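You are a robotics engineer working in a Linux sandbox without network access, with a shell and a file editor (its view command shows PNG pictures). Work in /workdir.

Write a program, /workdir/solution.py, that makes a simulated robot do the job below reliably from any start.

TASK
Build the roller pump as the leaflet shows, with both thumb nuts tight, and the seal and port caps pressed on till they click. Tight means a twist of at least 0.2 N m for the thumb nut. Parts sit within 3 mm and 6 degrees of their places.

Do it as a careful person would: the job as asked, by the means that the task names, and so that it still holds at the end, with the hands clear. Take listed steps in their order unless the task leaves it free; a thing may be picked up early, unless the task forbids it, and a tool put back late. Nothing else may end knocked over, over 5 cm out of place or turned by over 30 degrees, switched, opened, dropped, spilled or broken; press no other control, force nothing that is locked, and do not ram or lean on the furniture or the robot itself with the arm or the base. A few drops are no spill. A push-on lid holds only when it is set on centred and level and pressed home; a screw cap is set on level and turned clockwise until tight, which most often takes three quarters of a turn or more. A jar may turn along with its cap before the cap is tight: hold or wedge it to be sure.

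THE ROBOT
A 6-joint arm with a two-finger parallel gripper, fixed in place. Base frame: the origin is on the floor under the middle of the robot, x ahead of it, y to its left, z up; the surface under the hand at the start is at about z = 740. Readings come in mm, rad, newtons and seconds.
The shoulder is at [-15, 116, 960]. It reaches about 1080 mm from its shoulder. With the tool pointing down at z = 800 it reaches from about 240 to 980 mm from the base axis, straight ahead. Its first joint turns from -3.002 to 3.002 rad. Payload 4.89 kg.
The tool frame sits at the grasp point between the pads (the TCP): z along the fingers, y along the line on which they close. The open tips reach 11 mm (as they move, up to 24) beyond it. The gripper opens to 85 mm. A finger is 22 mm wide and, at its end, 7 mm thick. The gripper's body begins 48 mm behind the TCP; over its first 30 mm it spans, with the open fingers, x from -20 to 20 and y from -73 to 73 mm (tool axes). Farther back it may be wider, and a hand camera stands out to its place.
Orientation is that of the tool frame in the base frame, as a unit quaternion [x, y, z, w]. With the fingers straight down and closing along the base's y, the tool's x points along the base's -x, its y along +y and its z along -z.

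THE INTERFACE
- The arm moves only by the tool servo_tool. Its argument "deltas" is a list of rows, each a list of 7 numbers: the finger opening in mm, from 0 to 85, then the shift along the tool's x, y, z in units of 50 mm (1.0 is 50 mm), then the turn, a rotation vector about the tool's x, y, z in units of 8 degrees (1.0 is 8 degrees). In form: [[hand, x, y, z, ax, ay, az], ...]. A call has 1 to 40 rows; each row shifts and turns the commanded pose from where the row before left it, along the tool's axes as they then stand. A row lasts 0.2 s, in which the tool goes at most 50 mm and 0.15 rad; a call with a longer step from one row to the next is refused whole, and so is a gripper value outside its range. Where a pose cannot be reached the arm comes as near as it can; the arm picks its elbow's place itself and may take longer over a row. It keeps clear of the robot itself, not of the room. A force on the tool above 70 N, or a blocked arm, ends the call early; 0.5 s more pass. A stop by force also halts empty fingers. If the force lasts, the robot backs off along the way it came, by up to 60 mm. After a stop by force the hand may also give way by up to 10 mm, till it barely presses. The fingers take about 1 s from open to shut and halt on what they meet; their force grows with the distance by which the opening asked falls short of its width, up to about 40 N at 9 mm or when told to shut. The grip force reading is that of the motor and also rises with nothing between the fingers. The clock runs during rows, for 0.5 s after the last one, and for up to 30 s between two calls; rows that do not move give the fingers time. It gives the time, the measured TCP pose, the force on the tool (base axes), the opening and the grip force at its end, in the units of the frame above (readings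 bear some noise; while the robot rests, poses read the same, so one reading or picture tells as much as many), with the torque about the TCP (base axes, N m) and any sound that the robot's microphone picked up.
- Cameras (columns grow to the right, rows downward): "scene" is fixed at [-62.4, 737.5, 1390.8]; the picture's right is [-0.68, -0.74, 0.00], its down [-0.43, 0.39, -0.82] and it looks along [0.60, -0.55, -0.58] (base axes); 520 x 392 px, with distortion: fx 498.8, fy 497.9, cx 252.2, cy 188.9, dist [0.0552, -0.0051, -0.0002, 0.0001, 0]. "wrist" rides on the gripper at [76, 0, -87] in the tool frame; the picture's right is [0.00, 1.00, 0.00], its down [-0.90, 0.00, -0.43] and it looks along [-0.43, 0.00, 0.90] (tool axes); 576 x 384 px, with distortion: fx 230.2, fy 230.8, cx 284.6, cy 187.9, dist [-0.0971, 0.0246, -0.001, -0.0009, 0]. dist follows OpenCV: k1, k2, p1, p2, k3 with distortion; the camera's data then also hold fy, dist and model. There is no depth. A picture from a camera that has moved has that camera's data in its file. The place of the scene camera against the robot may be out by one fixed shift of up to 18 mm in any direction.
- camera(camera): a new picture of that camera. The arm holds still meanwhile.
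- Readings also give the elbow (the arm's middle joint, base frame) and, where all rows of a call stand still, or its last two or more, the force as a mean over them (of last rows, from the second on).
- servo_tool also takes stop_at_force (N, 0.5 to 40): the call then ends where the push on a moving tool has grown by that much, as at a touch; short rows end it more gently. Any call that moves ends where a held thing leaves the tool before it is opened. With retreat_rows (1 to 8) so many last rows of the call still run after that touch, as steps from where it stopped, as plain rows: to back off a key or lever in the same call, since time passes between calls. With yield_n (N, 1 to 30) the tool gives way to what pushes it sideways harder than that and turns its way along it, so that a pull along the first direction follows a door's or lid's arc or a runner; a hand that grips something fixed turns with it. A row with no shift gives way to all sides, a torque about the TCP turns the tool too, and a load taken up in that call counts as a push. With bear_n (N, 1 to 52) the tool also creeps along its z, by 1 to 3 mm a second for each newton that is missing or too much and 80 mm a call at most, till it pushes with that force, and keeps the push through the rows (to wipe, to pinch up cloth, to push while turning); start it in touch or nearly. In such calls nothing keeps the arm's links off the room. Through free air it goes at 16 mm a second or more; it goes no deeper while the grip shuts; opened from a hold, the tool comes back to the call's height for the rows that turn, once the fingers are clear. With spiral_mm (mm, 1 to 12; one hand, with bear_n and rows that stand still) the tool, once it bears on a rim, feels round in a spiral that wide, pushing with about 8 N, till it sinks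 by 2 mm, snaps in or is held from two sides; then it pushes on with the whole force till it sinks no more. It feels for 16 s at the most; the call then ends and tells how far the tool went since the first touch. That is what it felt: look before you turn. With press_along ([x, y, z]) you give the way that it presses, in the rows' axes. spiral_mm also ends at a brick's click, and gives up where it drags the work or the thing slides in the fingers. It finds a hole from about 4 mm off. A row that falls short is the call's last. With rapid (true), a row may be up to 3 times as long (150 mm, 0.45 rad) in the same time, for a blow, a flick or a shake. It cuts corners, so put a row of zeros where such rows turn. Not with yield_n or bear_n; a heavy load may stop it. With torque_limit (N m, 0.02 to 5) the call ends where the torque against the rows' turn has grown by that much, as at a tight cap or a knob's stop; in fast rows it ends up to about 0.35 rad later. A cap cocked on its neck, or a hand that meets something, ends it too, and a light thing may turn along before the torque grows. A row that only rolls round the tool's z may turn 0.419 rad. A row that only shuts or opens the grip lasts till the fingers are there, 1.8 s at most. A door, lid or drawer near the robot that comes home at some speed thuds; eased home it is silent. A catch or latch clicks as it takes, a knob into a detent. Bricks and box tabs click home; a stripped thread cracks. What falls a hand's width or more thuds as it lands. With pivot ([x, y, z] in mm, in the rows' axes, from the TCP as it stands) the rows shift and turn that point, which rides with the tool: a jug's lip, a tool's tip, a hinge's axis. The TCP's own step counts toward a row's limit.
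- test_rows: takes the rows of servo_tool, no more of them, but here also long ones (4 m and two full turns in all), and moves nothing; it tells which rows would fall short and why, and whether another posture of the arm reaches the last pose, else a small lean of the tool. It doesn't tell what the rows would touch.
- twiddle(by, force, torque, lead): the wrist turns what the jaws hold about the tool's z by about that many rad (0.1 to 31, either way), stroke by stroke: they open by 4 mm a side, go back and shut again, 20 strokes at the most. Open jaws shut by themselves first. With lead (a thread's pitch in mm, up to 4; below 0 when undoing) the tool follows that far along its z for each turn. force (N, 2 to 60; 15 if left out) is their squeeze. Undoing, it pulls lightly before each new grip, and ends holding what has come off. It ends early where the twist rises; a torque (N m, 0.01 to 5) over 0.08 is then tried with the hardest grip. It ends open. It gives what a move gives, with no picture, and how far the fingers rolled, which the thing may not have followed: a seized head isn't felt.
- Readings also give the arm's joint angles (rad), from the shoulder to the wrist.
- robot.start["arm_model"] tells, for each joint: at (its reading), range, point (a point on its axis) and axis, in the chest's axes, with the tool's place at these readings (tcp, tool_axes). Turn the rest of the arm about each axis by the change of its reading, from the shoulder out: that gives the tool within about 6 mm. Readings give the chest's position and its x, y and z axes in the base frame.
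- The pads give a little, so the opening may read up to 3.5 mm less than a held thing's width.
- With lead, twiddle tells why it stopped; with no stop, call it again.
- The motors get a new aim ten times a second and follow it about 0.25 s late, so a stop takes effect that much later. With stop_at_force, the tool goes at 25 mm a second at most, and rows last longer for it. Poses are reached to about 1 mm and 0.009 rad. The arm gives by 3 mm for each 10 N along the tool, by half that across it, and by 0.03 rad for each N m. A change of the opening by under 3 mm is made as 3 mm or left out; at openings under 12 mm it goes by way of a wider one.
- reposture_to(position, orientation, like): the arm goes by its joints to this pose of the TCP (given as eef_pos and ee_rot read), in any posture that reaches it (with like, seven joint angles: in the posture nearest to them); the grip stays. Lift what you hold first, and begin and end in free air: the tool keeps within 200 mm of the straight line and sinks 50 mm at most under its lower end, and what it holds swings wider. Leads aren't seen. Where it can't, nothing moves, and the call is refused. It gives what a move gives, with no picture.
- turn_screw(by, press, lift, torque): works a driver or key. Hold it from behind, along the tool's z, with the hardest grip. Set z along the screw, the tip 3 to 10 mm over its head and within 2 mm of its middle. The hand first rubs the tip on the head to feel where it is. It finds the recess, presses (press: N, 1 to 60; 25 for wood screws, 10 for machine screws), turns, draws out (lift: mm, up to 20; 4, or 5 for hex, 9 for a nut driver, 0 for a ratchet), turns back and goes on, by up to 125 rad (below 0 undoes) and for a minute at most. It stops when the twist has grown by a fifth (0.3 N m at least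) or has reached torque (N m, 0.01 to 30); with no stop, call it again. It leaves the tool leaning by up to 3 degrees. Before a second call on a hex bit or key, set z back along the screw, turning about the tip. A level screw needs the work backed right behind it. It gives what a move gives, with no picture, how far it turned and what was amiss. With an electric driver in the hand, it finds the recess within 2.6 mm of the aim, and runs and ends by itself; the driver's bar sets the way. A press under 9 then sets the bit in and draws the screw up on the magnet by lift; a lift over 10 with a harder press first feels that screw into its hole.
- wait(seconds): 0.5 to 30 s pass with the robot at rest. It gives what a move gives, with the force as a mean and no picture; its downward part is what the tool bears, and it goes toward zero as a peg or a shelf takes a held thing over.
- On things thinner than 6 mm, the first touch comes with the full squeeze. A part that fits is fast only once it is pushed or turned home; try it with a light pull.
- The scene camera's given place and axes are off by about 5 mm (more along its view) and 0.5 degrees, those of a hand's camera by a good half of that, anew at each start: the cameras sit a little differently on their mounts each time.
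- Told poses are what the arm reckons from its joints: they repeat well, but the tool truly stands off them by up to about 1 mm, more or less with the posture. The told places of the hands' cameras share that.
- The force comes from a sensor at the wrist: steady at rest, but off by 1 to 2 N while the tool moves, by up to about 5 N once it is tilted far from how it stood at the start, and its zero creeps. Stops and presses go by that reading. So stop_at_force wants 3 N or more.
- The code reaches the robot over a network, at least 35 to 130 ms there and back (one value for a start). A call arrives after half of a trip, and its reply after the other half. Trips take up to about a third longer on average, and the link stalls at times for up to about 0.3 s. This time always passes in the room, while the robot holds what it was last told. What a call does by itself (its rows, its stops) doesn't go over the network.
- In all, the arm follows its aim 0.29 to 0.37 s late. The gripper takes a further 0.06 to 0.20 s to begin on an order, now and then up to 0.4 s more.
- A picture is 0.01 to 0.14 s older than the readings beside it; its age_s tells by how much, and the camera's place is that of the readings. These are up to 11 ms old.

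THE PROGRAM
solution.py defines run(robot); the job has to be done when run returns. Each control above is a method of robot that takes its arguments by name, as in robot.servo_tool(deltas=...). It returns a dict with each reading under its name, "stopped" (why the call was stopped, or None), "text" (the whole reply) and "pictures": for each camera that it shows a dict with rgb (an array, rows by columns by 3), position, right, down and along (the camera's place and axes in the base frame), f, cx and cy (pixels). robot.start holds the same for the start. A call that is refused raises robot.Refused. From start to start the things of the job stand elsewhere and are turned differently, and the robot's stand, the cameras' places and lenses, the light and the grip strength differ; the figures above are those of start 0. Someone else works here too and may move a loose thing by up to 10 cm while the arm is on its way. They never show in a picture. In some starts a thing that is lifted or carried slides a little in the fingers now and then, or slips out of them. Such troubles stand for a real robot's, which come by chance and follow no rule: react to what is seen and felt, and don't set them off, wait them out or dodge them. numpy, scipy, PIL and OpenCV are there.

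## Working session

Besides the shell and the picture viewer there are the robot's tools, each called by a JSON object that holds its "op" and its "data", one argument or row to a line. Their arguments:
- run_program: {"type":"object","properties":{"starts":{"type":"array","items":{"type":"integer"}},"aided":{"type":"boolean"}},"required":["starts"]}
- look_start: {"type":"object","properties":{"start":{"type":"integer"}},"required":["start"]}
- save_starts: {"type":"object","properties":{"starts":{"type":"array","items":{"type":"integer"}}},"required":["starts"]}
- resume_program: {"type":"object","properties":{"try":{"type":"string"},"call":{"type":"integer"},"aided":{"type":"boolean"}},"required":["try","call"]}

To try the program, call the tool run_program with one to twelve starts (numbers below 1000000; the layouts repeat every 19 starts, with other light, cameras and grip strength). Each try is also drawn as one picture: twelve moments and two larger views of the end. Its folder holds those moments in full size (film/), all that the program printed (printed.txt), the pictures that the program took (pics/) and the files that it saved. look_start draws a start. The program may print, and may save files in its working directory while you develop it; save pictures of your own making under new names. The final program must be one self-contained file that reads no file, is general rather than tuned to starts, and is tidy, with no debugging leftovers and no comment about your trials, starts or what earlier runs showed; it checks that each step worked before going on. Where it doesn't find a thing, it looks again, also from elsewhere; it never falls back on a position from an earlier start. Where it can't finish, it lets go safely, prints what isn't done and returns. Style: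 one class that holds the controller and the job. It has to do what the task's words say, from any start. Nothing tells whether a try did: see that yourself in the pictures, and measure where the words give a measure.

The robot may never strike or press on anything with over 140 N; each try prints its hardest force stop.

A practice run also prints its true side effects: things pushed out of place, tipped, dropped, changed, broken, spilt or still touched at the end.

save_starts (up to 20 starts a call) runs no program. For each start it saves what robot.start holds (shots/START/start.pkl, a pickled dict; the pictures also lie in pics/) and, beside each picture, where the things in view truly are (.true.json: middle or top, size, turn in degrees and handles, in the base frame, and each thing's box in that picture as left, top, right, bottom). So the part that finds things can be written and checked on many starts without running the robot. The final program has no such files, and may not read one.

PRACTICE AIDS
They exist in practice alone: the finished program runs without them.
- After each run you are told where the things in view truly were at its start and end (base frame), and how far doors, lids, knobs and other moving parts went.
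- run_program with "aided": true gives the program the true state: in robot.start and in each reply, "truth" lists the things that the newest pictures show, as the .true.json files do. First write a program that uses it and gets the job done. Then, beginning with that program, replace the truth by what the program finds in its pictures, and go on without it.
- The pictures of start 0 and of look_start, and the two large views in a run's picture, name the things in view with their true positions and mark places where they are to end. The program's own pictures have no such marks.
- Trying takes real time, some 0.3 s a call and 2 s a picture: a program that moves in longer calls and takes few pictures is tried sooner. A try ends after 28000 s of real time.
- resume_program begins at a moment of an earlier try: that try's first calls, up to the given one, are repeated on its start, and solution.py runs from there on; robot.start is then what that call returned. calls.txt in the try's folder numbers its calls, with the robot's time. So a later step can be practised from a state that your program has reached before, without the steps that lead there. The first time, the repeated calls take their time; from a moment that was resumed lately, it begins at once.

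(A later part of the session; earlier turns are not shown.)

```bash
cd /workdir && ls && wc -l src/*.py
```

```text
band.py
build.py
cache
cal0.npy
cam.py
data.py
dev.py
e1.py
e2.py
e3.py
ed.py
ep.py
fit.py
lg.sh
lib.py
lookp.py
m1.py
m2.py
m3.py
m4.py
m5.py
p1.py
p2.py
pb.py
pics
plan.py
runs
s1.py
sh.py
shots
show_truth.py
solution.py
src
start0
t1.py
t10.py
t11.py
t12.py
t13.py
t14.py
t15.py
t16.py
t17.py
t18.py
t19.py
t2.py
t20.py
t3.py
t4.py
t5.py
t6.py
t7.py
t8.py
t9.py
truth.pkl
v
x.py
  356 src/a_geometry.py
  401 src/b_vision.py
  895 src/c_robot.py
  124 src/d_dev.py
 1776 total
```

```bash
cd /workdir && cat src/a_geometry.py
```

```text
"""Builds the roller pump of the leaflet, guided by the wrist camera and the force sensor.

Lengths are in mm, angles in rad. A pose is a 4 x 4 matrix. A thing is a kind (its shape and
colour) with a pose, whose origin lies in the middle of its foot.
"""
import re
from functools import lru_cache
from itertools import chain, islice, product
from types import SimpleNamespace as Record

import cv2
import numpy as np
from scipy.spatial.transform import Rotation

TURN = 2 * np.pi
UP = np.array([0.0, 0.0, 1.0])


# ---------------------------------------------------------------- poses

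def shifted(x=0.0, y=0.0, z=0.0):
    pose = np.eye(4)
    pose[:3, 3] = x, y, z
    return pose


def turned(x=0.0, y=0.0, z=0.0):
    pose = np.eye(4)
    pose[:3, :3] = cv2.Rodrigues(np.array([x, y, z], float))[0]
    return pose


def inverse(pose):
    return np.linalg.inv(pose)


def carry(pose, points):
    return np.asarray(points) @ pose[:3, :3].T + pose[:3, 3]


def rotation_of(pose):
    return Rotation.from_matrix(pose[:3, :3]).as_rotvec()


def yaw_of(pose):
    return np.arctan2(pose[1, 0], pose[0, 0])


def wrapped(angle, period=TURN):
    return (angle + period / 2) % period - period / 2


def pose_of(reading):
    pose = shifted(*reading["eef_pos"])
    pose[:3, :3] = Rotation.from_quat(reading["ee_rot"]).as_matrix()
    return pose


def length(vectors):
    return np.linalg.norm(vectors, axis=-1)


def unit(vector):
    return vector / length(vector)


def apart(first, second):
    """Level distance between two poses."""
    return length(first[:2, 3] - second[:2, 3])


DOWN = turned(y=np.pi)


# ---------------------------------------------------------------- shapes

def box(long, wide, low, high, x=0.0, y=0.0):
    """A solid: its middle, its half sizes and whether it is round."""
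    return [x, y, (low + high) / 2, long / 2, wide / 2, (high - low) / 2, 0]


def rod(radius, low, high, x=0.0, y=0.0):
    return [x, y, (low + high) / 2, radius, radius, (high - low) / 2, 1]


def line(start, end):
    """An edge: rows of a point and the direction of the edge there."""
    start, span = np.array(start, float), np.subtract(end, start)
    count = int(np.clip(length(span) / 2, 3, 30))
    points = start + span * (np.arange(count)[:, None] + 0.5) / count
    return np.hstack([points, np.tile(span / length(span), (count, 1))])


def arc(radius, z, x=0.0, y=0.0, middle=0.0, span=TURN):
    count = int(np.clip(radius * span / 1.6, 5, 48))
    angle = middle + span * ((np.arange(count) + 0.5) / count - 0.5)
    cos, sin = np.cos(angle), np.sin(angle)
    return np.c_[x + radius * cos, y + radius * sin, z + 0 * cos, -sin, cos, 0 * cos]


def oblong(long, wide, z):
    corners = [(x * long / 2, y * wide / 2, z) for x, y in ((1, 1), (-1, 1), (-1, -1), (1, -1))]
    return np.vstack([line(corners[i - 1], corners[i]) for i in range(4)])


def star(z):
    """The outline of the rotor's five pockets and five arms."""
    fifth = np.vstack([arc(6.3, z, x=14, middle=np.pi, span=np.pi),
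                       line((14, 6.3, z), (18.9, 6.3, z)), line((14, -6.3, z), (18.9, -6.3, z)),
                       arc(19.9, z, middle=TURN / 10, span=0.6)])
    turns = [turned(z=TURN * i / 5) for i in range(5)]
    return np.vstack([np.hstack([carry(t, fifth[:, :3]), carry(t, fifth[:, 3:])]) for t in turns])


def solid_distance(solids, points):
    """Signed distance from each point to the nearest of the solids."""
    offset = np.abs(points[:, None] - solids[:, :3])
    beyond = offset - solids[:, 3:6]
    is_round = solids[:, 6] > 0
    beyond[:, is_round, 0] = length(offset[:, is_round, :2]) - solids[is_round, 3]
    beyond[:, is_round, 1] = -np.inf
    return (length(np.maximum(beyond, 0)) + np.minimum(beyond.max(2), 0)).min(1)


def solid_between(solids, points, eye, margin):
    """Whether one of the solids, grown by the margin, lies between each point and the eye."""
    start, ray = points[:, None] - solids[:, :3], (eye - points)[:, None] + 1e-9
    half = solids[:, 3:6] + margin
    near, far = (-half - start) / ray, (half - start) / ray
    enter, leave = np.minimum(near, far).max(2).clip(0), np.maximum(near, far).min(2).clip(None, 1)
    closest = -(start[..., :2] * ray[..., :2]).sum(2) / (ray[..., :2] ** 2).sum(2)
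    closest = np.minimum(np.maximum(closest, enter), leave)
    inside = length(start[..., :2] + closest[..., None] * ray[..., :2]) < half[:, 0]
    return ((enter < leave) & (inside | (solids[:, 6] == 0))).any(1)


def skin(solids, spacing):
    """Points all over the surfaces of the solids."""
    parts = []
    for solid in solids:
        axes = [np.linspace(-1, 1, int(2 * half / spacing) + 2) for half in solid[3:6]]
        cube = np.stack(np.meshgrid(*axes), -1).reshape(-1, 3)
        cube = cube[np.abs(cube).max(1) == 1]
        if solid[6]:
            cube[:, :2] *= (np.abs(cube[:, :2]).max(1) / (length(cube[:, :2]) + 1e-9))[:, None]
        parts.append(solid[:3] + cube * solid[3:6])
    return np.vstack(parts)


def distance(things, points, within=25):
    """Signed distance from each point to the nearest of the things, as far as it is within so much."""
    result, low, high = np.full(len(points), 99.0), points.min(0), points.max(0)
    for thing in things:
        origin, radius = thing.pose[:3, 3], thing.kind.reach + within
        if length(origin.clip(low, high) - origin) < radius:
            near = length(points - origin) < radius
            local = carry(inverse(thing.pose), points[near])
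            result[near] = np.minimum(result[near], solid_distance(thing.kind.solids, local))
    return result


# ---------------------------------------------------------------- the things of the job

def kind(name, solids, edges=(), face=None, colour=None, fold=0, tops=(), count=1, grip=None,
         rests=("upright",), underside=None):
    """face: height of the face by whose edges it is found. fold: order of its symmetry, 0 if it
    is round. tops: (height, length, width) of the faces on which other things can stand.
    grip: its width between the pads and the heights for the finger tips, the best first.
    underside: the edges that show from below, where they are others."""
    solids = np.array(solids, float)
    spots = skin(solids[:1] - [0, 0, 0, 0.5, 0.5, 0.5, 0], max(3.0, solids[0, 3:6].max() / 8))
    return Record(name=name, solids=solids, edges=np.vstack(edges or [np.zeros((0, 6))]), face=face,
                  colour=colour, fold=fold, tops=tops, count=count, grip=grip, rests=rests, spots=spots, underside=underside,
                  height=(solids[:, 2] + solids[:, 5]).max(),
                  reach=length(np.abs(solids[:, :3]) + solids[:, 3:6]).max())


STUDS = ((44, 0), (-44, 0))
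DOWELS = ((33, -19), (-33, -19))
PORTS = ((84, 0), (-84, 0))
BODY_TOP, STUD_TOP, PORT_TOP, TRAY_POCKET = 38.0, 96.0, 60.4, 8.0
ROLLS = ("upright", "lying")
TUMBLES = ("upright", "lying", "inverted")


def plate(name, thick, colour, holes, tips, boss=(), rests=TUMBLES):
    edges = np.vstack([oblong(109.5, 54.3, thick), *holes, *(arc(4.6, thick, *at) for at in STUDS + DOWELS)])
    return kind(name, [box(110, 55, 0, thick), *boss], [edges], thick, colour, fold=1, tops=[(thick, 110, 55)],
                grip=(55, tips), rests=rests, underside=edges[edges[:, 2] == thick] * [1, 1, 0, 1, 1, 1])


BODY = kind("pump body",
            [box(204, 64, 8, BODY_TOP), box(250, 96, 0, 8),
             *(rod(3.8, BODY_TOP, STUD_TOP, *at) for at in STUDS),
             *(rod(12, BODY_TOP, 45, *at) for at in PORTS),
             *(rod(7, 45, PORT_TOP, *at) for at in PORTS),
             *(rod(7.5, 8, 13, x, y) for x in (-114, 114) for y in (-37, 37))],
            [oblong(203.75, 63.55, BODY_TOP), arc(10.6, BODY_TOP),
             *(arc(4.46, BODY_TOP, *at) for at in DOWELS),
             *(arc(3.06, STUD_TOP, *at) for at in STUDS),
             *(arc(5.85, PORT_TOP, *at) for at in PORTS)],
            BODY_TOP, "blue", fold=1, tops=[(8, 250, 96), (BODY_TOP, 204, 64)])
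TRAY = kind("parts board", [box(220, 148, 0, 20)], [oblong(220, 148, 20)], 20, "white", fold=2,
            tops=[(20, 220, 148)])
STAND = kind("plate rest", [box(230, 72, 0, 6), *(box(7.4, 43, 6, 14, x) for x in (-92, -42, 28, 72))],
             [oblong(230, 72, 6)], 6, "white", fold=2, tops=[(14, 230, 72), (6, 230, 72)])
LEAFLET = kind("leaflet", [box(425, 4, 0, 300), box(425, 260, 0, 300, y=134)],
               [line((-212, 0, 0), (212, 0, 0)), *(line((x, 0, 0), (x, 0, 150)) for x in (-212, 212))],
               0, "white", fold=1, rests=("leaning",))
HEAP = kind("room over the pump", [box(130, 70, BODY_TOP, 155)])
DOWEL = kind("dowel", [rod(4, 0, 50)], [arc(3.3, 50), arc(3.3, 0)], 50, "grey", count=2,
             grip=(8, (33, 37)), rests=ROLLS)
BUSHING = kind("bushing", [rod(10, 0, 14)], [arc(r, z) for r in (9.6, 6.3) for z in (0, 14)], 14,
               "bronze", grip=(20, (6, 8)), rests=ROLLS)
WEAR_PLATE = plate("wear plate", 4, "brass", [arc(6.9, 4)], (-0.5, 0.3), rests=("upright",))
CAM_RING = plate("cam ring", 24, "red", [arc(22.7, 24, x=2)], (10, 15))
ROTOR = kind("rotor", [rod(19.9, 16, 40), rod(6, 40, 84), rod(6, 0, 16)],
             [star(40), star(16), arc(5.2, 84), arc(5.2, 0)], 40, "dark", fold=5,
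             grip=(12, (62, 68)), rests=ROLLS)
ROLLER = kind("roller", [rod(6, 0, 24)], [arc(5.3, 24), arc(5.3, 0)], 24, "grey", count=5,
              grip=(12, (13, 16)), rests=ROLLS)
COVER = plate("cover", 12, "grey", [arc(7.5, 12), arc(16, 15.3)], (3, 6), [rod(16, 12, 15.5)])
WASHER = kind("washer", [rod(11, 0, 4)], [arc(r, z) for r in (11, 4.4) for z in (0, 4)], 4, "dark",
              count=2, grip=(22, (-1.5, 0.3)))
NUT = kind("thumb nut", [rod(13.4, 5, 15), rod(8, 0, 5)],
           [arc(13.3, 15), arc(4.3, 15), arc(13.3, 5), arc(8, 0), arc(4.3, 0)], 15, "brass", count=2,
           grip=(27, (6, 9)), rests=TUMBLES)
SEAL = kind("seal", [rod(12.8, 0, 13)], [arc(r, z) for r in (12.65, 5.8) for z in (0, 12.5)], 12.5,
            "green", grip=(26, (5, 7)), rests=ROLLS)
CAP = kind("port cap", [rod(10, 0, 18)], [arc(9.9, 18), arc(9.9, 0), arc(7.5, 0)], 18, "yellow", count=2,
           grip=(20, (8, 11)), rests=TUMBLES)
PARTS = (CAM_RING, COVER, WEAR_PLATE, ROTOR, NUT, SEAL, CAP, BUSHING, WASHER, DOWEL, ROLLER)


def rest_pose(shape, rest):
    """The pose in which the kind rests on a level face at the origin."""
    if rest == "lying":
        middle = shape.solids[0]
        return shifted(-middle[2], 0, middle[3] * (0.95 if shape is ROTOR else 1)) @ turned(y=TURN / 4)
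    if rest == "inverted":
        return shifted(z=shape.height) @ DOWN
    return turned(x=-0.5) if rest == "leaning" else np.eye(4)


def ways_to_rest(shape, hold):
    """The rests in which the tool can put the kind down, if it has this pose in the kind's frame."""
    roll = turned(z=-np.arctan2(hold[1, 2], hold[0, 2]) * (len(shape.rests) > 1))
    poses = [(rest, rest_pose(shape, rest) @ roll) for rest in shape.rests]
    return [(rest, pose) for rest, pose in poses if (pose @ hold)[2, 2] < -0.55]


def middle_of(thing):
    return carry(thing.pose, thing.kind.solids[0, :3])


def points_of(thing):
    return carry(thing.pose, skin(thing.kind.solids, 5))


# ---------------------------------------------------------------- the hand and the arm

CAMERA_AT, CAMERA_AXIS = np.array([76.0, 0.0, -87.0]), np.array([-0.43, 0.0, 0.90])
UPPER_ARM, FOREARM, WRIST_SIDE, WRIST_LINK, WRIST_TO_TCP = 425.0, 392.0, 134.0, 100.0, 242.0


def tip_reach(opening):
    """How far the finger tips stand out beyond the TCP."""
    return float(np.interp(opening, [20, 27, 40, 55, 70, 85], [24.4, 24.2, 22.6, 20.2, 16.5, 11.0]))


def tips_at(point, yaw, lean, offset, opening):
    """The tool's pose with the finger tips at the point, which lies this far toward the camera from their
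    middle. The fingers close across the yaw and point down, leaning ahead along it."""
    return shifted(*point) @ turned(z=yaw) @ turned(y=-lean) @ DOWN @ shifted(-offset, 0, -tip_reach(opening))


def pinch(face, width, closing, lean, station, bite):
    """The tool's pose with the pads on both sides of a face (its points), so deep beyond its near edge.
    The station runs from -1 to 1 along the face."""
    across = unit(np.cross(closing, -UP))
    tool = shifted(*face.mean(0))
    tool[:3, :3] = np.array([across, closing, np.cross(across, closing)]).T
    tool = tool @ turned(y=lean)
    x, _, z = carry(inverse(tool), face).T
    aside = station * max(5, x.max())
    return tool @ shifted(aside, 0, z[np.abs(x - aside) < 9].min() + bite - tip_reach(width))


def faces_of(thing):
    """Where two pads can hold the thing: the points midway between them, their gap and the ways they close."""
    x, y, z = thing.pose[:3, :3].T
    for solid in thing.kind.solids[1:] if thing.kind is ROTOR else thing.kind.solids[:1]:
        level = np.arctan2(x[2], -y[2])
        round_about = [np.cos(angle) * x + np.sin(angle) * y for angle in level + np.arange(6) * TURN / 12]
        for flat, closings in (([3, 4], round_about), ([5], [z])) if solid[6] else (([4], [y]),):
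            middle = solid * [column not in flat for column in range(7)]
            yield (carry(thing.pose, skin([middle], 2)), 2 * solid[flat[0]],
                   [side * closing for closing in closings for side in (1, -1) if abs(closing[2]) < 0.6])


def squared_up(thing, tool):
    """The thing's pose in the tool's frame once the pads have centred it and laid it flat against them."""
    offset = inverse(tool) @ thing.pose
    axis = offset[:3, 1 if thing.kind.fold == 1 else 2]
    square = axis * ([0, 1, 0] if abs(axis[1]) > 0.7 else [1, 0, 1])
    pivot = shifted(*carry(offset, thing.kind.height / 2 * UP))
    return shifted(y=-pivot[1, 3]) @ pivot @ turned(*np.cross(axis, square)) @ inverse(pivot) @ offset


def hand_solids(opening):
    """Two pads, two finger backs, two linkages, then what lies behind the fingers."""
    tip, half = tip_reach(opening), opening / 2
    layers = ((22, 0, 7, tip - 37, tip), (22, 7, 12, tip - 40, tip - 11), (36, 3, 32, -50, tip - 39))
    fingers = [box(long, outer - inner, low, high, y=side * (half + (inner + outer) / 2))
               for long, inner, outer, low, high in layers for side in (-1, 1)]
    return np.array(fingers + [box(40, 124 + opening / 3.5, -80, -48), rod(44, -190, -80),
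                               box(34, 50, -135, -70, x=-54), box(56, 44, -112, -72, x=67)], float)


@lru_cache
def hand_kind(opening):
    solids = hand_solids(opening)
    shape = kind("hand", solids[:7])
    shape.points = np.vstack([skin(solids[:4], 4), skin(solids[4:6], 7), skin(solids[6:], 14)])
    return shape


def posture(shoulder, pose):
    """How the arm stands to reach the pose: its first and last joints, its stretch and its links."""
    wrist = pose[:3, 3] - WRIST_TO_TCP * pose[:3, 2] - shoulder
    pan = np.arctan2(wrist[1], wrist[0]) - np.arcsin(min(1.0, WRIST_SIDE / length(wrist[:2])))
    side = np.array([-np.sin(pan), np.cos(pan), 0.0])
    link = unit(np.cross(pose[:3, 2], side))
    unrolled = pose.copy()
    unrolled[:3, 0], unrolled[:3, 1] = -link, np.cross(link, pose[:3, 2])
    bend = wrist - WRIST_LINK * link
    end = bend - WRIST_SIDE * side
    span = length(end)
    along = (UPPER_ARM ** 2 - FOREARM ** 2 + span ** 2) / (2 * span)
    across = np.sqrt(max(UPPER_ARM ** 2 - along ** 2, 0.0))
    elbow = (along * end + across * np.cross(end, side)) / span
    roll = np.arctan2(*(pose[:3, 0] @ unrolled[:3, 1::-1]))
    return Record(pan=pan, roll=roll, unrolled=unrolled, span=span,
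                  reachable=230 < span < UPPER_ARM + FOREARM - 10 and abs(roll) < 2.95,
                  links=shoulder + np.linspace([wrist, bend, end], [bend, end, elbow], 6).reshape(-1, 3))


def between(shoulder, start, goal, shares):
    """Poses on the straight way from start to goal, on which the last joint turns evenly."""
    first, last = posture(shoulder, start).roll, posture(shoulder, goal).roll
    poses = []
    for share in shares:
        pose = start + share * (goal - start)
        pose[:3, 2] /= length(pose[:3, 2])
        poses.append(posture(shoulder, pose).unrolled @ turned(z=first + share * (last - first)))
    return poses
```

```bash
cd /workdir && cat src/b_vision.py
```

```text
# ---------------------------------------------------------------- pictures

SURE, LIKELY, FAINT = 0.62, 0.41, 0.27  # shares of a thing's edges that show in the pictures
ODDS = {"inverted": 0.95, "askew": 0.9}  # rests that need more proof than the others
VIVID = 2  # tints bear less grain than brightness, so their edges count for so much more
TINTS = {  # ranges of log(red / green), log(green / blue) and log(green), each against the table's
    "blue": ((-1, -0.03), (-1, -0.1), (-2, 1)), "white": ((-0.2, 0.25), (-0.25, 0.2), (0.15, 2)),
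    "grey": ((-0.25, 0.25), (-0.3, 0.22), (-2, 2)), "dark": ((-0.2, 0.2), (-0.2, 0.2), (-4, 0.2)),
    "red": ((0.45, 2), (-0.3, 0.4), (-3, 1)), "green": ((-2, -0.12), (-0.1, 1), (-2, 1)),
    "bronze": ((0.14, 0.8), (0.12, 0.8), (-2, 1)), "brass": ((-0.05, 0.45), (0.1, 1.2), (-2, 2)),
    "yellow": ((-0.05, 0.4), (0.4, 2.5), (-0.6, 2))}


def make_view(picture, tool, opening, mount):
    """A wrist picture with the camera's pose, corrected by the pose of its mount."""
    left, _, right = np.linalg.svd(np.array([picture[axis] for axis in ("right", "down", "along")]).T)
    told = shifted(*picture["position"])
    told[:3, :3] = left @ right
    rgb = cv2.GaussianBlur(np.asarray(picture["rgb"], np.float32), (0, 0), 0.6)
    grey = rgb.mean(2, keepdims=True)
    return Record(told=told, pose=told @ mount, image=rgb, vivid=grey + VIVID * (rgb - grey),
                  size=np.array(rgb.shape[1::-1]), focus=np.array([picture["f"], picture["fy"]]),
                  centre=np.array([picture["cx"], picture["cy"]]), dist=picture["dist"],
                  hand=Record(kind=hand_kind(round(opening)), pose=tool), free=None)


def project(view, points):
    """Pixels of the points; those out of the lens's field land far outside the picture."""
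    local = carry(inverse(view.pose), points)
    x, y = (local[..., i] / np.maximum(local[..., 2], 1e-3) for i in (0, 1))
    k1, k2, p1, p2, k3 = view.dist
    r2 = x * x + y * y
    bulge = np.where(r2 < 4, 1 + r2 * (k1 + r2 * (k2 + r2 * k3)), 9)
    x, y = (x * bulge + 2 * p1 * x * y + p2 * (r2 + 2 * x * x),
            y * bulge + 2 * p2 * x * y + p1 * (r2 + 2 * y * y))
    return (np.stack([x, y], -1) * view.focus + view.centre).clip(-1e4, 1e4)


def sample(image, pixels):
    return cv2.remap(image, pixels.astype(np.float32), None, cv2.INTER_LINEAR)


def visible(view, points, things, own=None):
    """Which points the view shows, hidden neither by the hand nor by the things."""
    pixels, eye = project(view, points), view.pose[:3, 3]
    seen = ((pixels > 4) & (pixels < view.size - 5)).all(1)
    for thing in [view.hand, *things]:
        back = inverse(thing.pose)
        if seen.any() and (thing is view.hand or
                           length(thing.pose[:3, 3] - points[seen]).min() < thing.kind.reach + 120):
            seen[seen] = ~solid_between(thing.kind.solids, carry(back, points[seen]), carry(back, eye),
                                        -1.0 if thing is own else 0.5 if thing is view.hand else -0.6)
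    return seen


def free_pixels(view):
    """A picture that is 1 where the hand doesn't hide the scene."""
    if view.free is None:
        view.free = np.zeros(view.size[::-1], np.float32)
        view.free[3:-3, 3:-3] = 1
        for solid in view.hand.kind.solids:
            corners = project(view, carry(view.hand.pose, skin([solid], 20)))
            hull = cv2.convexHull(corners[(np.abs(corners) < 1200).all(1)].astype(np.int32))
            cv2.fillConvexPoly(view.free, hull, 0)
        view.free = cv2.erode(view.free, np.ones((7, 7)))
    return view.free


def outline(thing, eye):
    """Points and directions of the thing's edges, with the flanks of its rods as the eye sees them.

    The flanks of a lying steel rod mirror the table; what shows is the band that mirrors the room."""
    local, up = carry(inverse(thing.pose), eye), thing.pose[2, :3]
    edges = [thing.kind.edges if local[2] > 0 or thing.kind.underside is None else thing.kind.underside]
    for x, y, z, radius, _, half, is_round in thing.kind.solids:
        sight = complex(local[0] - x, local[1] - y)
        steel = radius <= 6 and thing.kind is not BODY
        if is_round and (steel or not thing.kind.fold) and half > 3 and abs(sight) > 2 * radius:
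            middle, spread = np.angle(sight), np.arccos(radius / abs(sight))
            if steel and abs(up[2]) < 0.6:
                middle, spread = np.angle(sight / abs(sight) + complex(*up[:2]) / length(up[:2])), 0.75
            for angle in (middle - spread, middle + spread):
                at = x + radius * np.cos(angle), y + radius * np.sin(angle)
                edges.append(line((*at, z - half + 1), (*at, z + half - 1)))
    edges = np.vstack(edges)
    return carry(thing.pose, edges[:, :3]), edges[:, 3:] @ thing.pose[:3, :3].T


def match_edges(view, thing, others, reach):
    """Looks across each visible edge of the thing, as far as reach pixels, for an edge in the picture.

    Gives the points, the pixels by which each is off, the edge's strength from 0 to 1, how the
    pixel moves with the point, and how much of the edge each point stands for."""
    points, directions = outline(thing, view.pose[:3, 3])
    seen = visible(view, points, [thing, *others], thing)
    if not seen.any():
        return np.zeros((0, 9))
    points, pixels = points[seen], project(view, points[seen])
    along = project(view, points + 0.1 * directions[seen]) - pixels
    scale = length(along) * 10
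    along /= length(along)[:, None] + 1e-9
    across = along[:, ::-1] * [1, -1]
    steps = np.arange(-reach - 1, reach + 1.01, 0.25)
    track = pixels[:, None] + steps[:, None] * across[:, None]
    before, profile, after = (sample(view.vivid, track + k * along[:, None]) for k in (-0.8, 0, 0.8))
    profile = (before + profile + after) / 3
    slope = length(profile[:, 4:] - profile[:, :-4])
    askew = length(after - before)[:, 2:-2] / 1.6
    steps = steps[2:-2]
    peaks = slope * (slope >= np.roll(slope, 1, 1)) * (slope >= np.roll(slope, -1, 1)) * (askew < 0.7 * slope)
    peaks[:, :2] = peaks[:, -2:] = 0
    best = (np.sqrt(peaks) * np.exp(-0.5 * (steps / reach) ** 2)).argmax(1).clip(2, len(steps) - 3)
    rows = np.arange(len(points))
    low, top, high = (slope[rows, best + k] for k in (-2, 0, 2))
    off = steps[best] + 0.5 * np.clip(0.5 * (low - high) / np.minimum(low - 2 * top + high, -1e-6), -1, 1)
    pull = np.stack([((project(view, points + 0.1 * axis) - pixels) * across).sum(1) * 10
                     for axis in np.eye(3)], 1)
    return np.c_[points, off, np.clip((peaks[rows, best] - 3) / 9, 0, 1), pull, scale]


def fit(views, thing, others, slack, frame=None, reaches=(4, 2.5, 1.5), mount_slack=None):
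    """Moves the thing till its edges lie on those in the pictures; gives the share that then do.

    slack says how far it may be off: three shifts and three turns, in the frame (by default the
    thing's place with the base's axes). With mount_slack the camera's mount is fitted too."""
    if not views:
        return 0.0
    frame = shifted(*thing.pose[:3, 3]) if frame is None else frame
    slack = np.r_[slack, [0] * 6 if mount_slack is None else mount_slack] + 1e-6
    moved = np.zeros(12)
    for reach in reaches:
        matches = [match_edges(view, thing, others, reach) for view in views]
        levers = []
        for view, match in zip(views, matches):
            for pose, sign in ((frame, 1), (view.pose, -1)):
                pull = sign * match[:, 5:8] @ pose[:3, :3]
                levers.append(np.hstack([pull, np.cross(carry(inverse(pose), match[:, :3]), pull)]))
        levers = np.hstack([np.vstack(levers[::2]), np.vstack(levers[1::2])])
        matches = np.vstack(matches)
        off, strength = matches[:, 3], matches[:, 4]
        if len(off) < 8:
            return 0.0
        step = np.zeros(12)
        for _ in range(6):
            weight = strength / (1 + ((off - levers @ step) / (0.3 * reach)) ** 2)
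            step = np.linalg.solve(levers.T @ (weight[:, None] * levers) + np.diag(slack ** -2.0),
                                   levers.T @ (weight * off) - moved / slack ** 2)
        moved += step
        thing.pose = frame @ shifted(*step[:3]) @ turned(*step[3:6]) @ inverse(frame) @ thing.pose
        if mount_slack is not None:
            for view in views:
                view.pose = view.pose @ shifted(*step[6:9]) @ turned(*step[9:])
    hits = strength * (np.abs(off - levers @ step) < 1.0)
    normals = matches[:, 5:7] / (length(matches[:, 5:7]) + 1e-9)[:, None] * np.sqrt(matches[:, 8:])
    shown, expected = normals.T @ (hits[:, None] * normals), normals.T @ normals + np.eye(2)
    return np.sqrt(max(np.linalg.det(shown), 0) / np.linalg.det(expected))


def colours(views, points, things, own=None):
    """The colours that the views show at the points."""
    found = [np.zeros((0, 3))]
    for view in views:
        seen = visible(view, points, things, own)
        if seen.any():
            found.append(sample(view.image, project(view, points[seen])[None])[0])
    return np.vstack(found)


def tint_share(views, thing, others, table_colour, spots=None):
    """The share of the thing, or of these spots of it, that has its kind's tint against the table, glare aside."""
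    spots = carry(thing.pose, thing.kind.spots if spots is None else spots)
    found = colours(views, spots, [thing, *others], thing)
    if (found.max(1) < 245).sum() > 0.15 * len(found):
        found = found[found.max(1) < 245]
    if len(found) < 5:
        return 0.0
    red, green, blue = np.log((found + 4) / (table_colour + 4)).T
    tints, (low, high) = np.c_[red - green, green - blue, green], np.transpose(TINTS[thing.kind.colour])
    return ((low < tints) & (tints < high)).all(1).mean()


def sheen(views, thing, others):
    """Slides a lying steel rod along its band, a bright one or, on white, a very dark one.
    Gives how plainly that band runs all along the rod and ends with it."""
    radius, long = thing.kind.solids[0, 3], int(thing.kind.height)
    axis = carry(thing.pose, np.arange(-14, long + 15)[:, None] * UP)
    steps, gap = np.arange(-radius - 4, radius + 4.1, 0.5)[:, None], int(1.5 * radius + 1)
    total, weights = np.full(len(axis), 0.5), np.ones(len(axis))
    for view in views:
        across = unit(np.cross(thing.pose[:3, 2], view.pose[:3, 3] - middle_of(thing)))
        crest = axis + radius * np.cross(across, thing.pose[:3, 2])
        seen = visible(view, crest, others)
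        if seen[16:-16].sum() > 8:
            shades = sample(view.image, project(view, crest[:, None] + steps * across)).mean(2)
            sides = shades[:, gap:-gap] - np.array([shades[:, :-2 * gap], shades[:, 2 * gap:]])
            ridges = np.hstack([sides.min(0), -0.25 * sides.max(0)])
            levels = np.median(ridges[16:-16][seen[16:-16]], 0)
            ridge = ridges[:, max(levels.argmax() - 1, 0):levels.argmax() + 2].max(1) / max(levels.max(), 12)
            weight = seen * levels.max().clip(8, 40)
            total, weights = total + weight * np.clip(2 * ridge - 0.2, 0, 1), weights + weight
    bands = np.lib.stride_tricks.sliding_window_view(total / weights, long + 17)
    covered = bands[:, 8:-8].sum(1)
    slide = int(np.median(np.nonzero(covered > covered.max() - 0.7)))
    thing.pose = thing.pose @ shifted(z=slide - 6)
    return bands[slide, 10:-10].mean() - max(bands[slide, :5].mean(), bands[slide, -5:].mean())


def edge_field(views, low, shape, cell, z):
    """The direction of the edges on which the views agree in a level plane, as doubled angles."""
    total, weights = np.zeros(shape, np.complex64), np.zeros(shape, np.float32)
    for view in views:
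        eye = view.pose[:3, 3]
        height = eye[2] - z
        centre = eye[:2] + 0.5 * height * view.pose[:2, 2]
        first, last = (np.clip((centre + k * 1.3 * height - low) / cell, 0, shape).astype(int) for k in (-1, 1))
        if (last - first < 8).any():
            continue
        x, y = np.meshgrid(*(low[i] + cell * np.arange(first[i], last[i]) for i in (0, 1)), indexing="ij")
        pixels = project(view, np.stack([x, y, z + 0 * x], -1))
        flat = cv2.GaussianBlur(sample(view.vivid, pixels), (0, 0), 0.5)
        slope = (cv2.Sobel(flat, -1, 0, 1) + 1j * cv2.Sobel(flat, -1, 1, 0)) / 8
        direction = (slope ** 2).sum(2) / ((np.abs(slope) ** 2).sum(2) + 3.5 ** 2)
        weight = sample(free_pixels(view), pixels) * (
            1e4 / ((x - eye[0]) ** 2 + (y - eye[1]) ** 2 + height ** 2)) ** 3
        window = np.s_[first[0]:last[0], first[1]:last[1]]
        total[window] += weight * direction
        weights[window] += weight
    return total / (weights + 1e-6)


def scan(views, shape, rest, centre, half, floor):
    """Poses, the likeliest first, in which the kind may rest on a level face."""
    resting = rest_pose(shape, rest)
    level = {"lying": resting[2, 3] + 3, "inverted": shape.height}.get(rest, shape.face)
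    points, directions = outline(Record(kind=shape, pose=resting), 1e4 * UP)
    near = (np.abs(points[:, 2] - level) < (4.5 if rest == "lying" else 1)) & (length(directions[:, :2]) > 0.6)
    points, directions = points[near, :2] @ [1, 1j], directions[near, :2] @ [1, 1j]
    radius = np.abs(points).max()
    cell = 1.0 if radius < 25 else 1.5 if radius < 70 else 2.5
    margin = int(radius / cell) + 3
    low = centre - half - margin * cell
    size = tuple(2 * (np.asarray(half) / cell + margin).astype(int) + 1)
    field = edge_field(views, low, size, cell, floor + level)
    padded = [cv2.getOptimalDFTSize(n) for n in size]
    spectrum = cv2.dft(np.pad(np.dstack([field.real, field.imag]),
                              [(0, padded[0] - size[0]), (0, padded[1] - size[1]), (0, 0)]))
    fold = shape.fold if rest != "lying" else 1 if shape.fold else 2
    first, span = (-2.3, 1.5) if rest == "leaning" else (0.0, TURN / fold if fold else 0.0)
    yaws = first + np.linspace(0, span, int(span * radius / cell / 2) + 1, False)
    inner = np.s_[margin:size[0] - margin, margin:size[1] - margin]
    best, best_yaw = np.zeros(field[inner].shape), np.zeros(field[inner].shape)
    for yaw in yaws:
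        at, doubled = points * np.exp(1j * yaw) / cell, -np.exp(2j * (np.angle(directions) + yaw))
        pattern = np.zeros((*padded, 2), np.float32)
        np.add.at(pattern, (np.rint(at.real).astype(int), np.rint(at.imag).astype(int)),
                  np.c_[doubled.real, doubled.imag] / len(at))
        score = cv2.idft(cv2.mulSpectrums(spectrum, cv2.dft(pattern), 0, conjB=True),
                         flags=cv2.DFT_SCALE)[inner][..., 0]
        best_yaw[score > best] = yaw
        best = np.maximum(best, score)
    window = np.ones((2 * int(3 + radius / cell / 4) + 1,) * 2)
    rows, columns = np.nonzero((best > 0.25) & (best >= cv2.dilate(best, window)))
    order = np.argsort(-best[rows, columns])[:200]
    return [shifted(*(low + cell * np.array([i + margin, j + margin])), floor)
            @ turned(z=best_yaw[i, j]) @ resting for i, j in zip(rows[order], columns[order])]


def best_views(views, thing, others, count):
    """Of the views nearest to the thing, so many that show it well."""
    spots, middle = carry(thing.pose, thing.kind.spots), middle_of(thing)
    views = sorted(views, key=lambda view: length(view.pose[:3, 3] - middle))[:7]
    shown = [visible(view, spots, others).mean() for view in views]
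    return [view for view, share in zip(views, shown) if share > max(0.1, 0.5 * max(shown))][:count]


def is_double(thing, others):
    """Whether the thing's middle lies in a rod of about its own girth that belongs to one of the others."""
    for other in others:
        solids = other.kind.solids
        rods = solids[(solids[:, 6] > 0) & (np.abs(solids[:, 3] - thing.kind.solids[0, 3]) < 2.5)]
        if len(rods) and solid_distance(rods, carry(inverse(other.pose), middle_of(thing)[None]))[0] < 1.5:
            return True
    return False


def judge(views, thing, others, table_colour, slack=2.0):
    """Fits a resting thing to the views that show it best; gives how sure it is that it is there."""
    loose = thing.rest == "askew" and len(views) > 1
    views = best_views(views, thing, others, 3 + loose)
    if len(views) < 1 + 2 * loose:
        return 0.0
    slacks = [slack, slack, slack * loose, 0.05 * slack * loose, 0.05 * slack * loose, 0.1]
    share = fit(views, thing, others, slacks, shifted(*middle_of(thing)),
                (2.5, 1.5, 1.5) if slack < 3 else (6, 4, 2.5, 1.5) if slack < 5 else (12, 9, 6, 4, 2.5, 1.5))
    if thing.kind in (ROLLER, DOWEL) and abs(thing.pose[2, 2]) < 0.6:
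        plain = max(0.2, sheen(views, thing, others))
        share = max(share, fit(views, thing, others, slacks, shifted(*middle_of(thing)), (2.5, 1.5)))
        share = 0.92 * plain * np.sqrt(share)
    if is_double(thing, others):
        return 0.0
    return share * ODDS.get(thing.rest, 1.0) * min(1.0, 3 * tint_share(views, thing, others, table_colour))


def floors(shape, things, table):
    """The level faces on which the kind may rest: the table, then the tops of the things."""
    yield None, table, None
    for thing in things:
        for height, *size in thing.kind.tops if thing.pose[2, 2] > 0.99 else ():
            yield thing, thing.pose[2, 3] + height, np.array(size) / 2
        if thing.kind is TRAY and shape is DOWEL:
            yield thing, thing.pose[2, 3] + TRAY_POCKET, np.array([100, 64])


def is_over(thing, support, size):
    return support is None or (np.abs(carry(inverse(support.pose), middle_of(thing))[:2]) < size).all()


def overlap(thing, others):
    """How deep the thing and the others would reach into each other."""
    return -distance(others, carry(thing.pose, np.vstack([thing.kind.spots, thing.kind.solids[:, :3]]))).min()


def distinct(found):
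    """The surest of the finds, without those that take up the same room."""
    best = []
    for thing in sorted(found, key=lambda thing: -thing.share):
        if thing.share > FAINT and overlap(thing, best) < 0.5:
            best.append(thing)
    return best


def likely_rests(shape):
    """A plate doesn't come to stand on its end by itself."""
    return [rest for rest in shape.rests if not (shape.tops and rest == "lying")]


def detect(views, shape, wanted, known, region, table, table_colour, is_credible):
    """What may be things of a kind in the region (its corners), clear of the known ones; the surest first.
    The search ends when as many as wanted are sure, but for kinds that look much alike upside down."""
    found, enough = [], np.inf if "inverted" in shape.rests else wanted
    for rest, (support, z, size) in product(likely_rests(shape), list(floors(shape, known, table))):
        low, high = region
        if support is not None:
            extent = np.abs(support.pose[:2, :2]) @ size
            low, high = np.maximum(low, support.pose[:2, 3] - extent), np.minimum(high, support.pose[:2, 3] + extent)
        if (high <= low).any() or sum(thing.share > SURE for thing in found) >= enough:
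            continue
        in_pocket = support is not None and support.kind is TRAY and z < support.pose[2, 3] + TRAY.height - 1
        others = [thing for thing in known if not (in_pocket and thing is support)]
        tries = wanted + 11
        for pose in scan(views, shape, rest, (low + high) / 2, (high - low) / 2, z):
            thing = Record(kind=shape, pose=pose, rest=rest, share=0.0)
            if tries and is_over(thing, support, size) and overlap(thing, others) < 1.5 + (rest == "lying"):
                tries -= 1
                thing.share = judge(views, thing, known, table_colour)
                if thing.share > FAINT and is_credible(thing):
                    found.append(thing)
    return distinct(found)


def is_supported(thing, others, table, play):
    """Whether the thing touches something without sinking into it, give or take the play."""
    points = points_of(thing)
    gaps = np.minimum(distance(others, points), points[:, 2] - table)
    return gaps.min() < play and np.percentile(gaps, 25) > -play and points[:, 2].min() > table - play


def level_off(thing, known, table):
    """Gives a thing that seems askew the plain rest that it all but has, on the face right under it."""
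    axis, middle, shape = thing.pose[:3, 2], middle_of(thing), thing.kind
    for rest, (support, z, size) in product(likely_rests(shape), list(floors(shape, known, table))):
        resting = rest_pose(shape, rest)
        tilt = np.cross(axis, unit(axis * [1, 1, 0] + 1e-9) if rest == "lying" else resting[:3, 2])
        sunk = z + carry(resting, shape.solids[0, :3])[2] - middle[2]
        if (abs(axis[2] - resting[2, 2]) < 0.5 and length(tilt) * shape.reach < 3 and is_over(thing, support, size)
                and abs(sunk) < (4 if rest == "lying" else 2)):
            thing.rest, thing.pose = rest, shifted(*middle + sunk * UP) @ turned(*tilt) @ shifted(*-middle) @ thing.pose
            return


def detect_askew(views, shape, known, region, table, table_colour, places):
    """What may be things of a kind that lean on others, hang from them or stick in one of these places."""
    low, high = region
    seeds, found = [(place, "upright") for place in places], []
    for rest, level in product(likely_rests(shape), range(3, 110, 10)):
        poses = scan(views, shape, rest, (low + high) / 2, (high - low) / 2, table + level)
        seeds += islice(((pose, rest) for pose in poses if
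                         is_supported(Record(kind=shape, pose=pose), known, table, 4 + shape.reach / 4)), 3)
    for seed, rest in seeds:
        frame = shifted(*carry(seed, shape.solids[0, :3]))
        frame = frame @ turned(z=np.arctan2(*seed[1::-1, 2 if rest == "lying" else 0]))
        for tilt in ((0, 0), (0, 0.4), (0, -0.4), (0.4, 0), (-0.4, 0))[:3 if rest == "lying" else 5]:
            thing = Record(kind=shape, rest="askew", pose=frame @ turned(*tilt) @ inverse(frame) @ seed)
            if judge(views, thing, known, table_colour, slack=5) > FAINT:
                thing.share = judge(views, thing, known, table_colour, slack=3)
                if is_supported(thing, known, table, 3) or any(apart(thing.pose, place) < 8 for place in places):
                    level_off(thing, known, table)
                    found.append(thing)
    return distinct(found)
```

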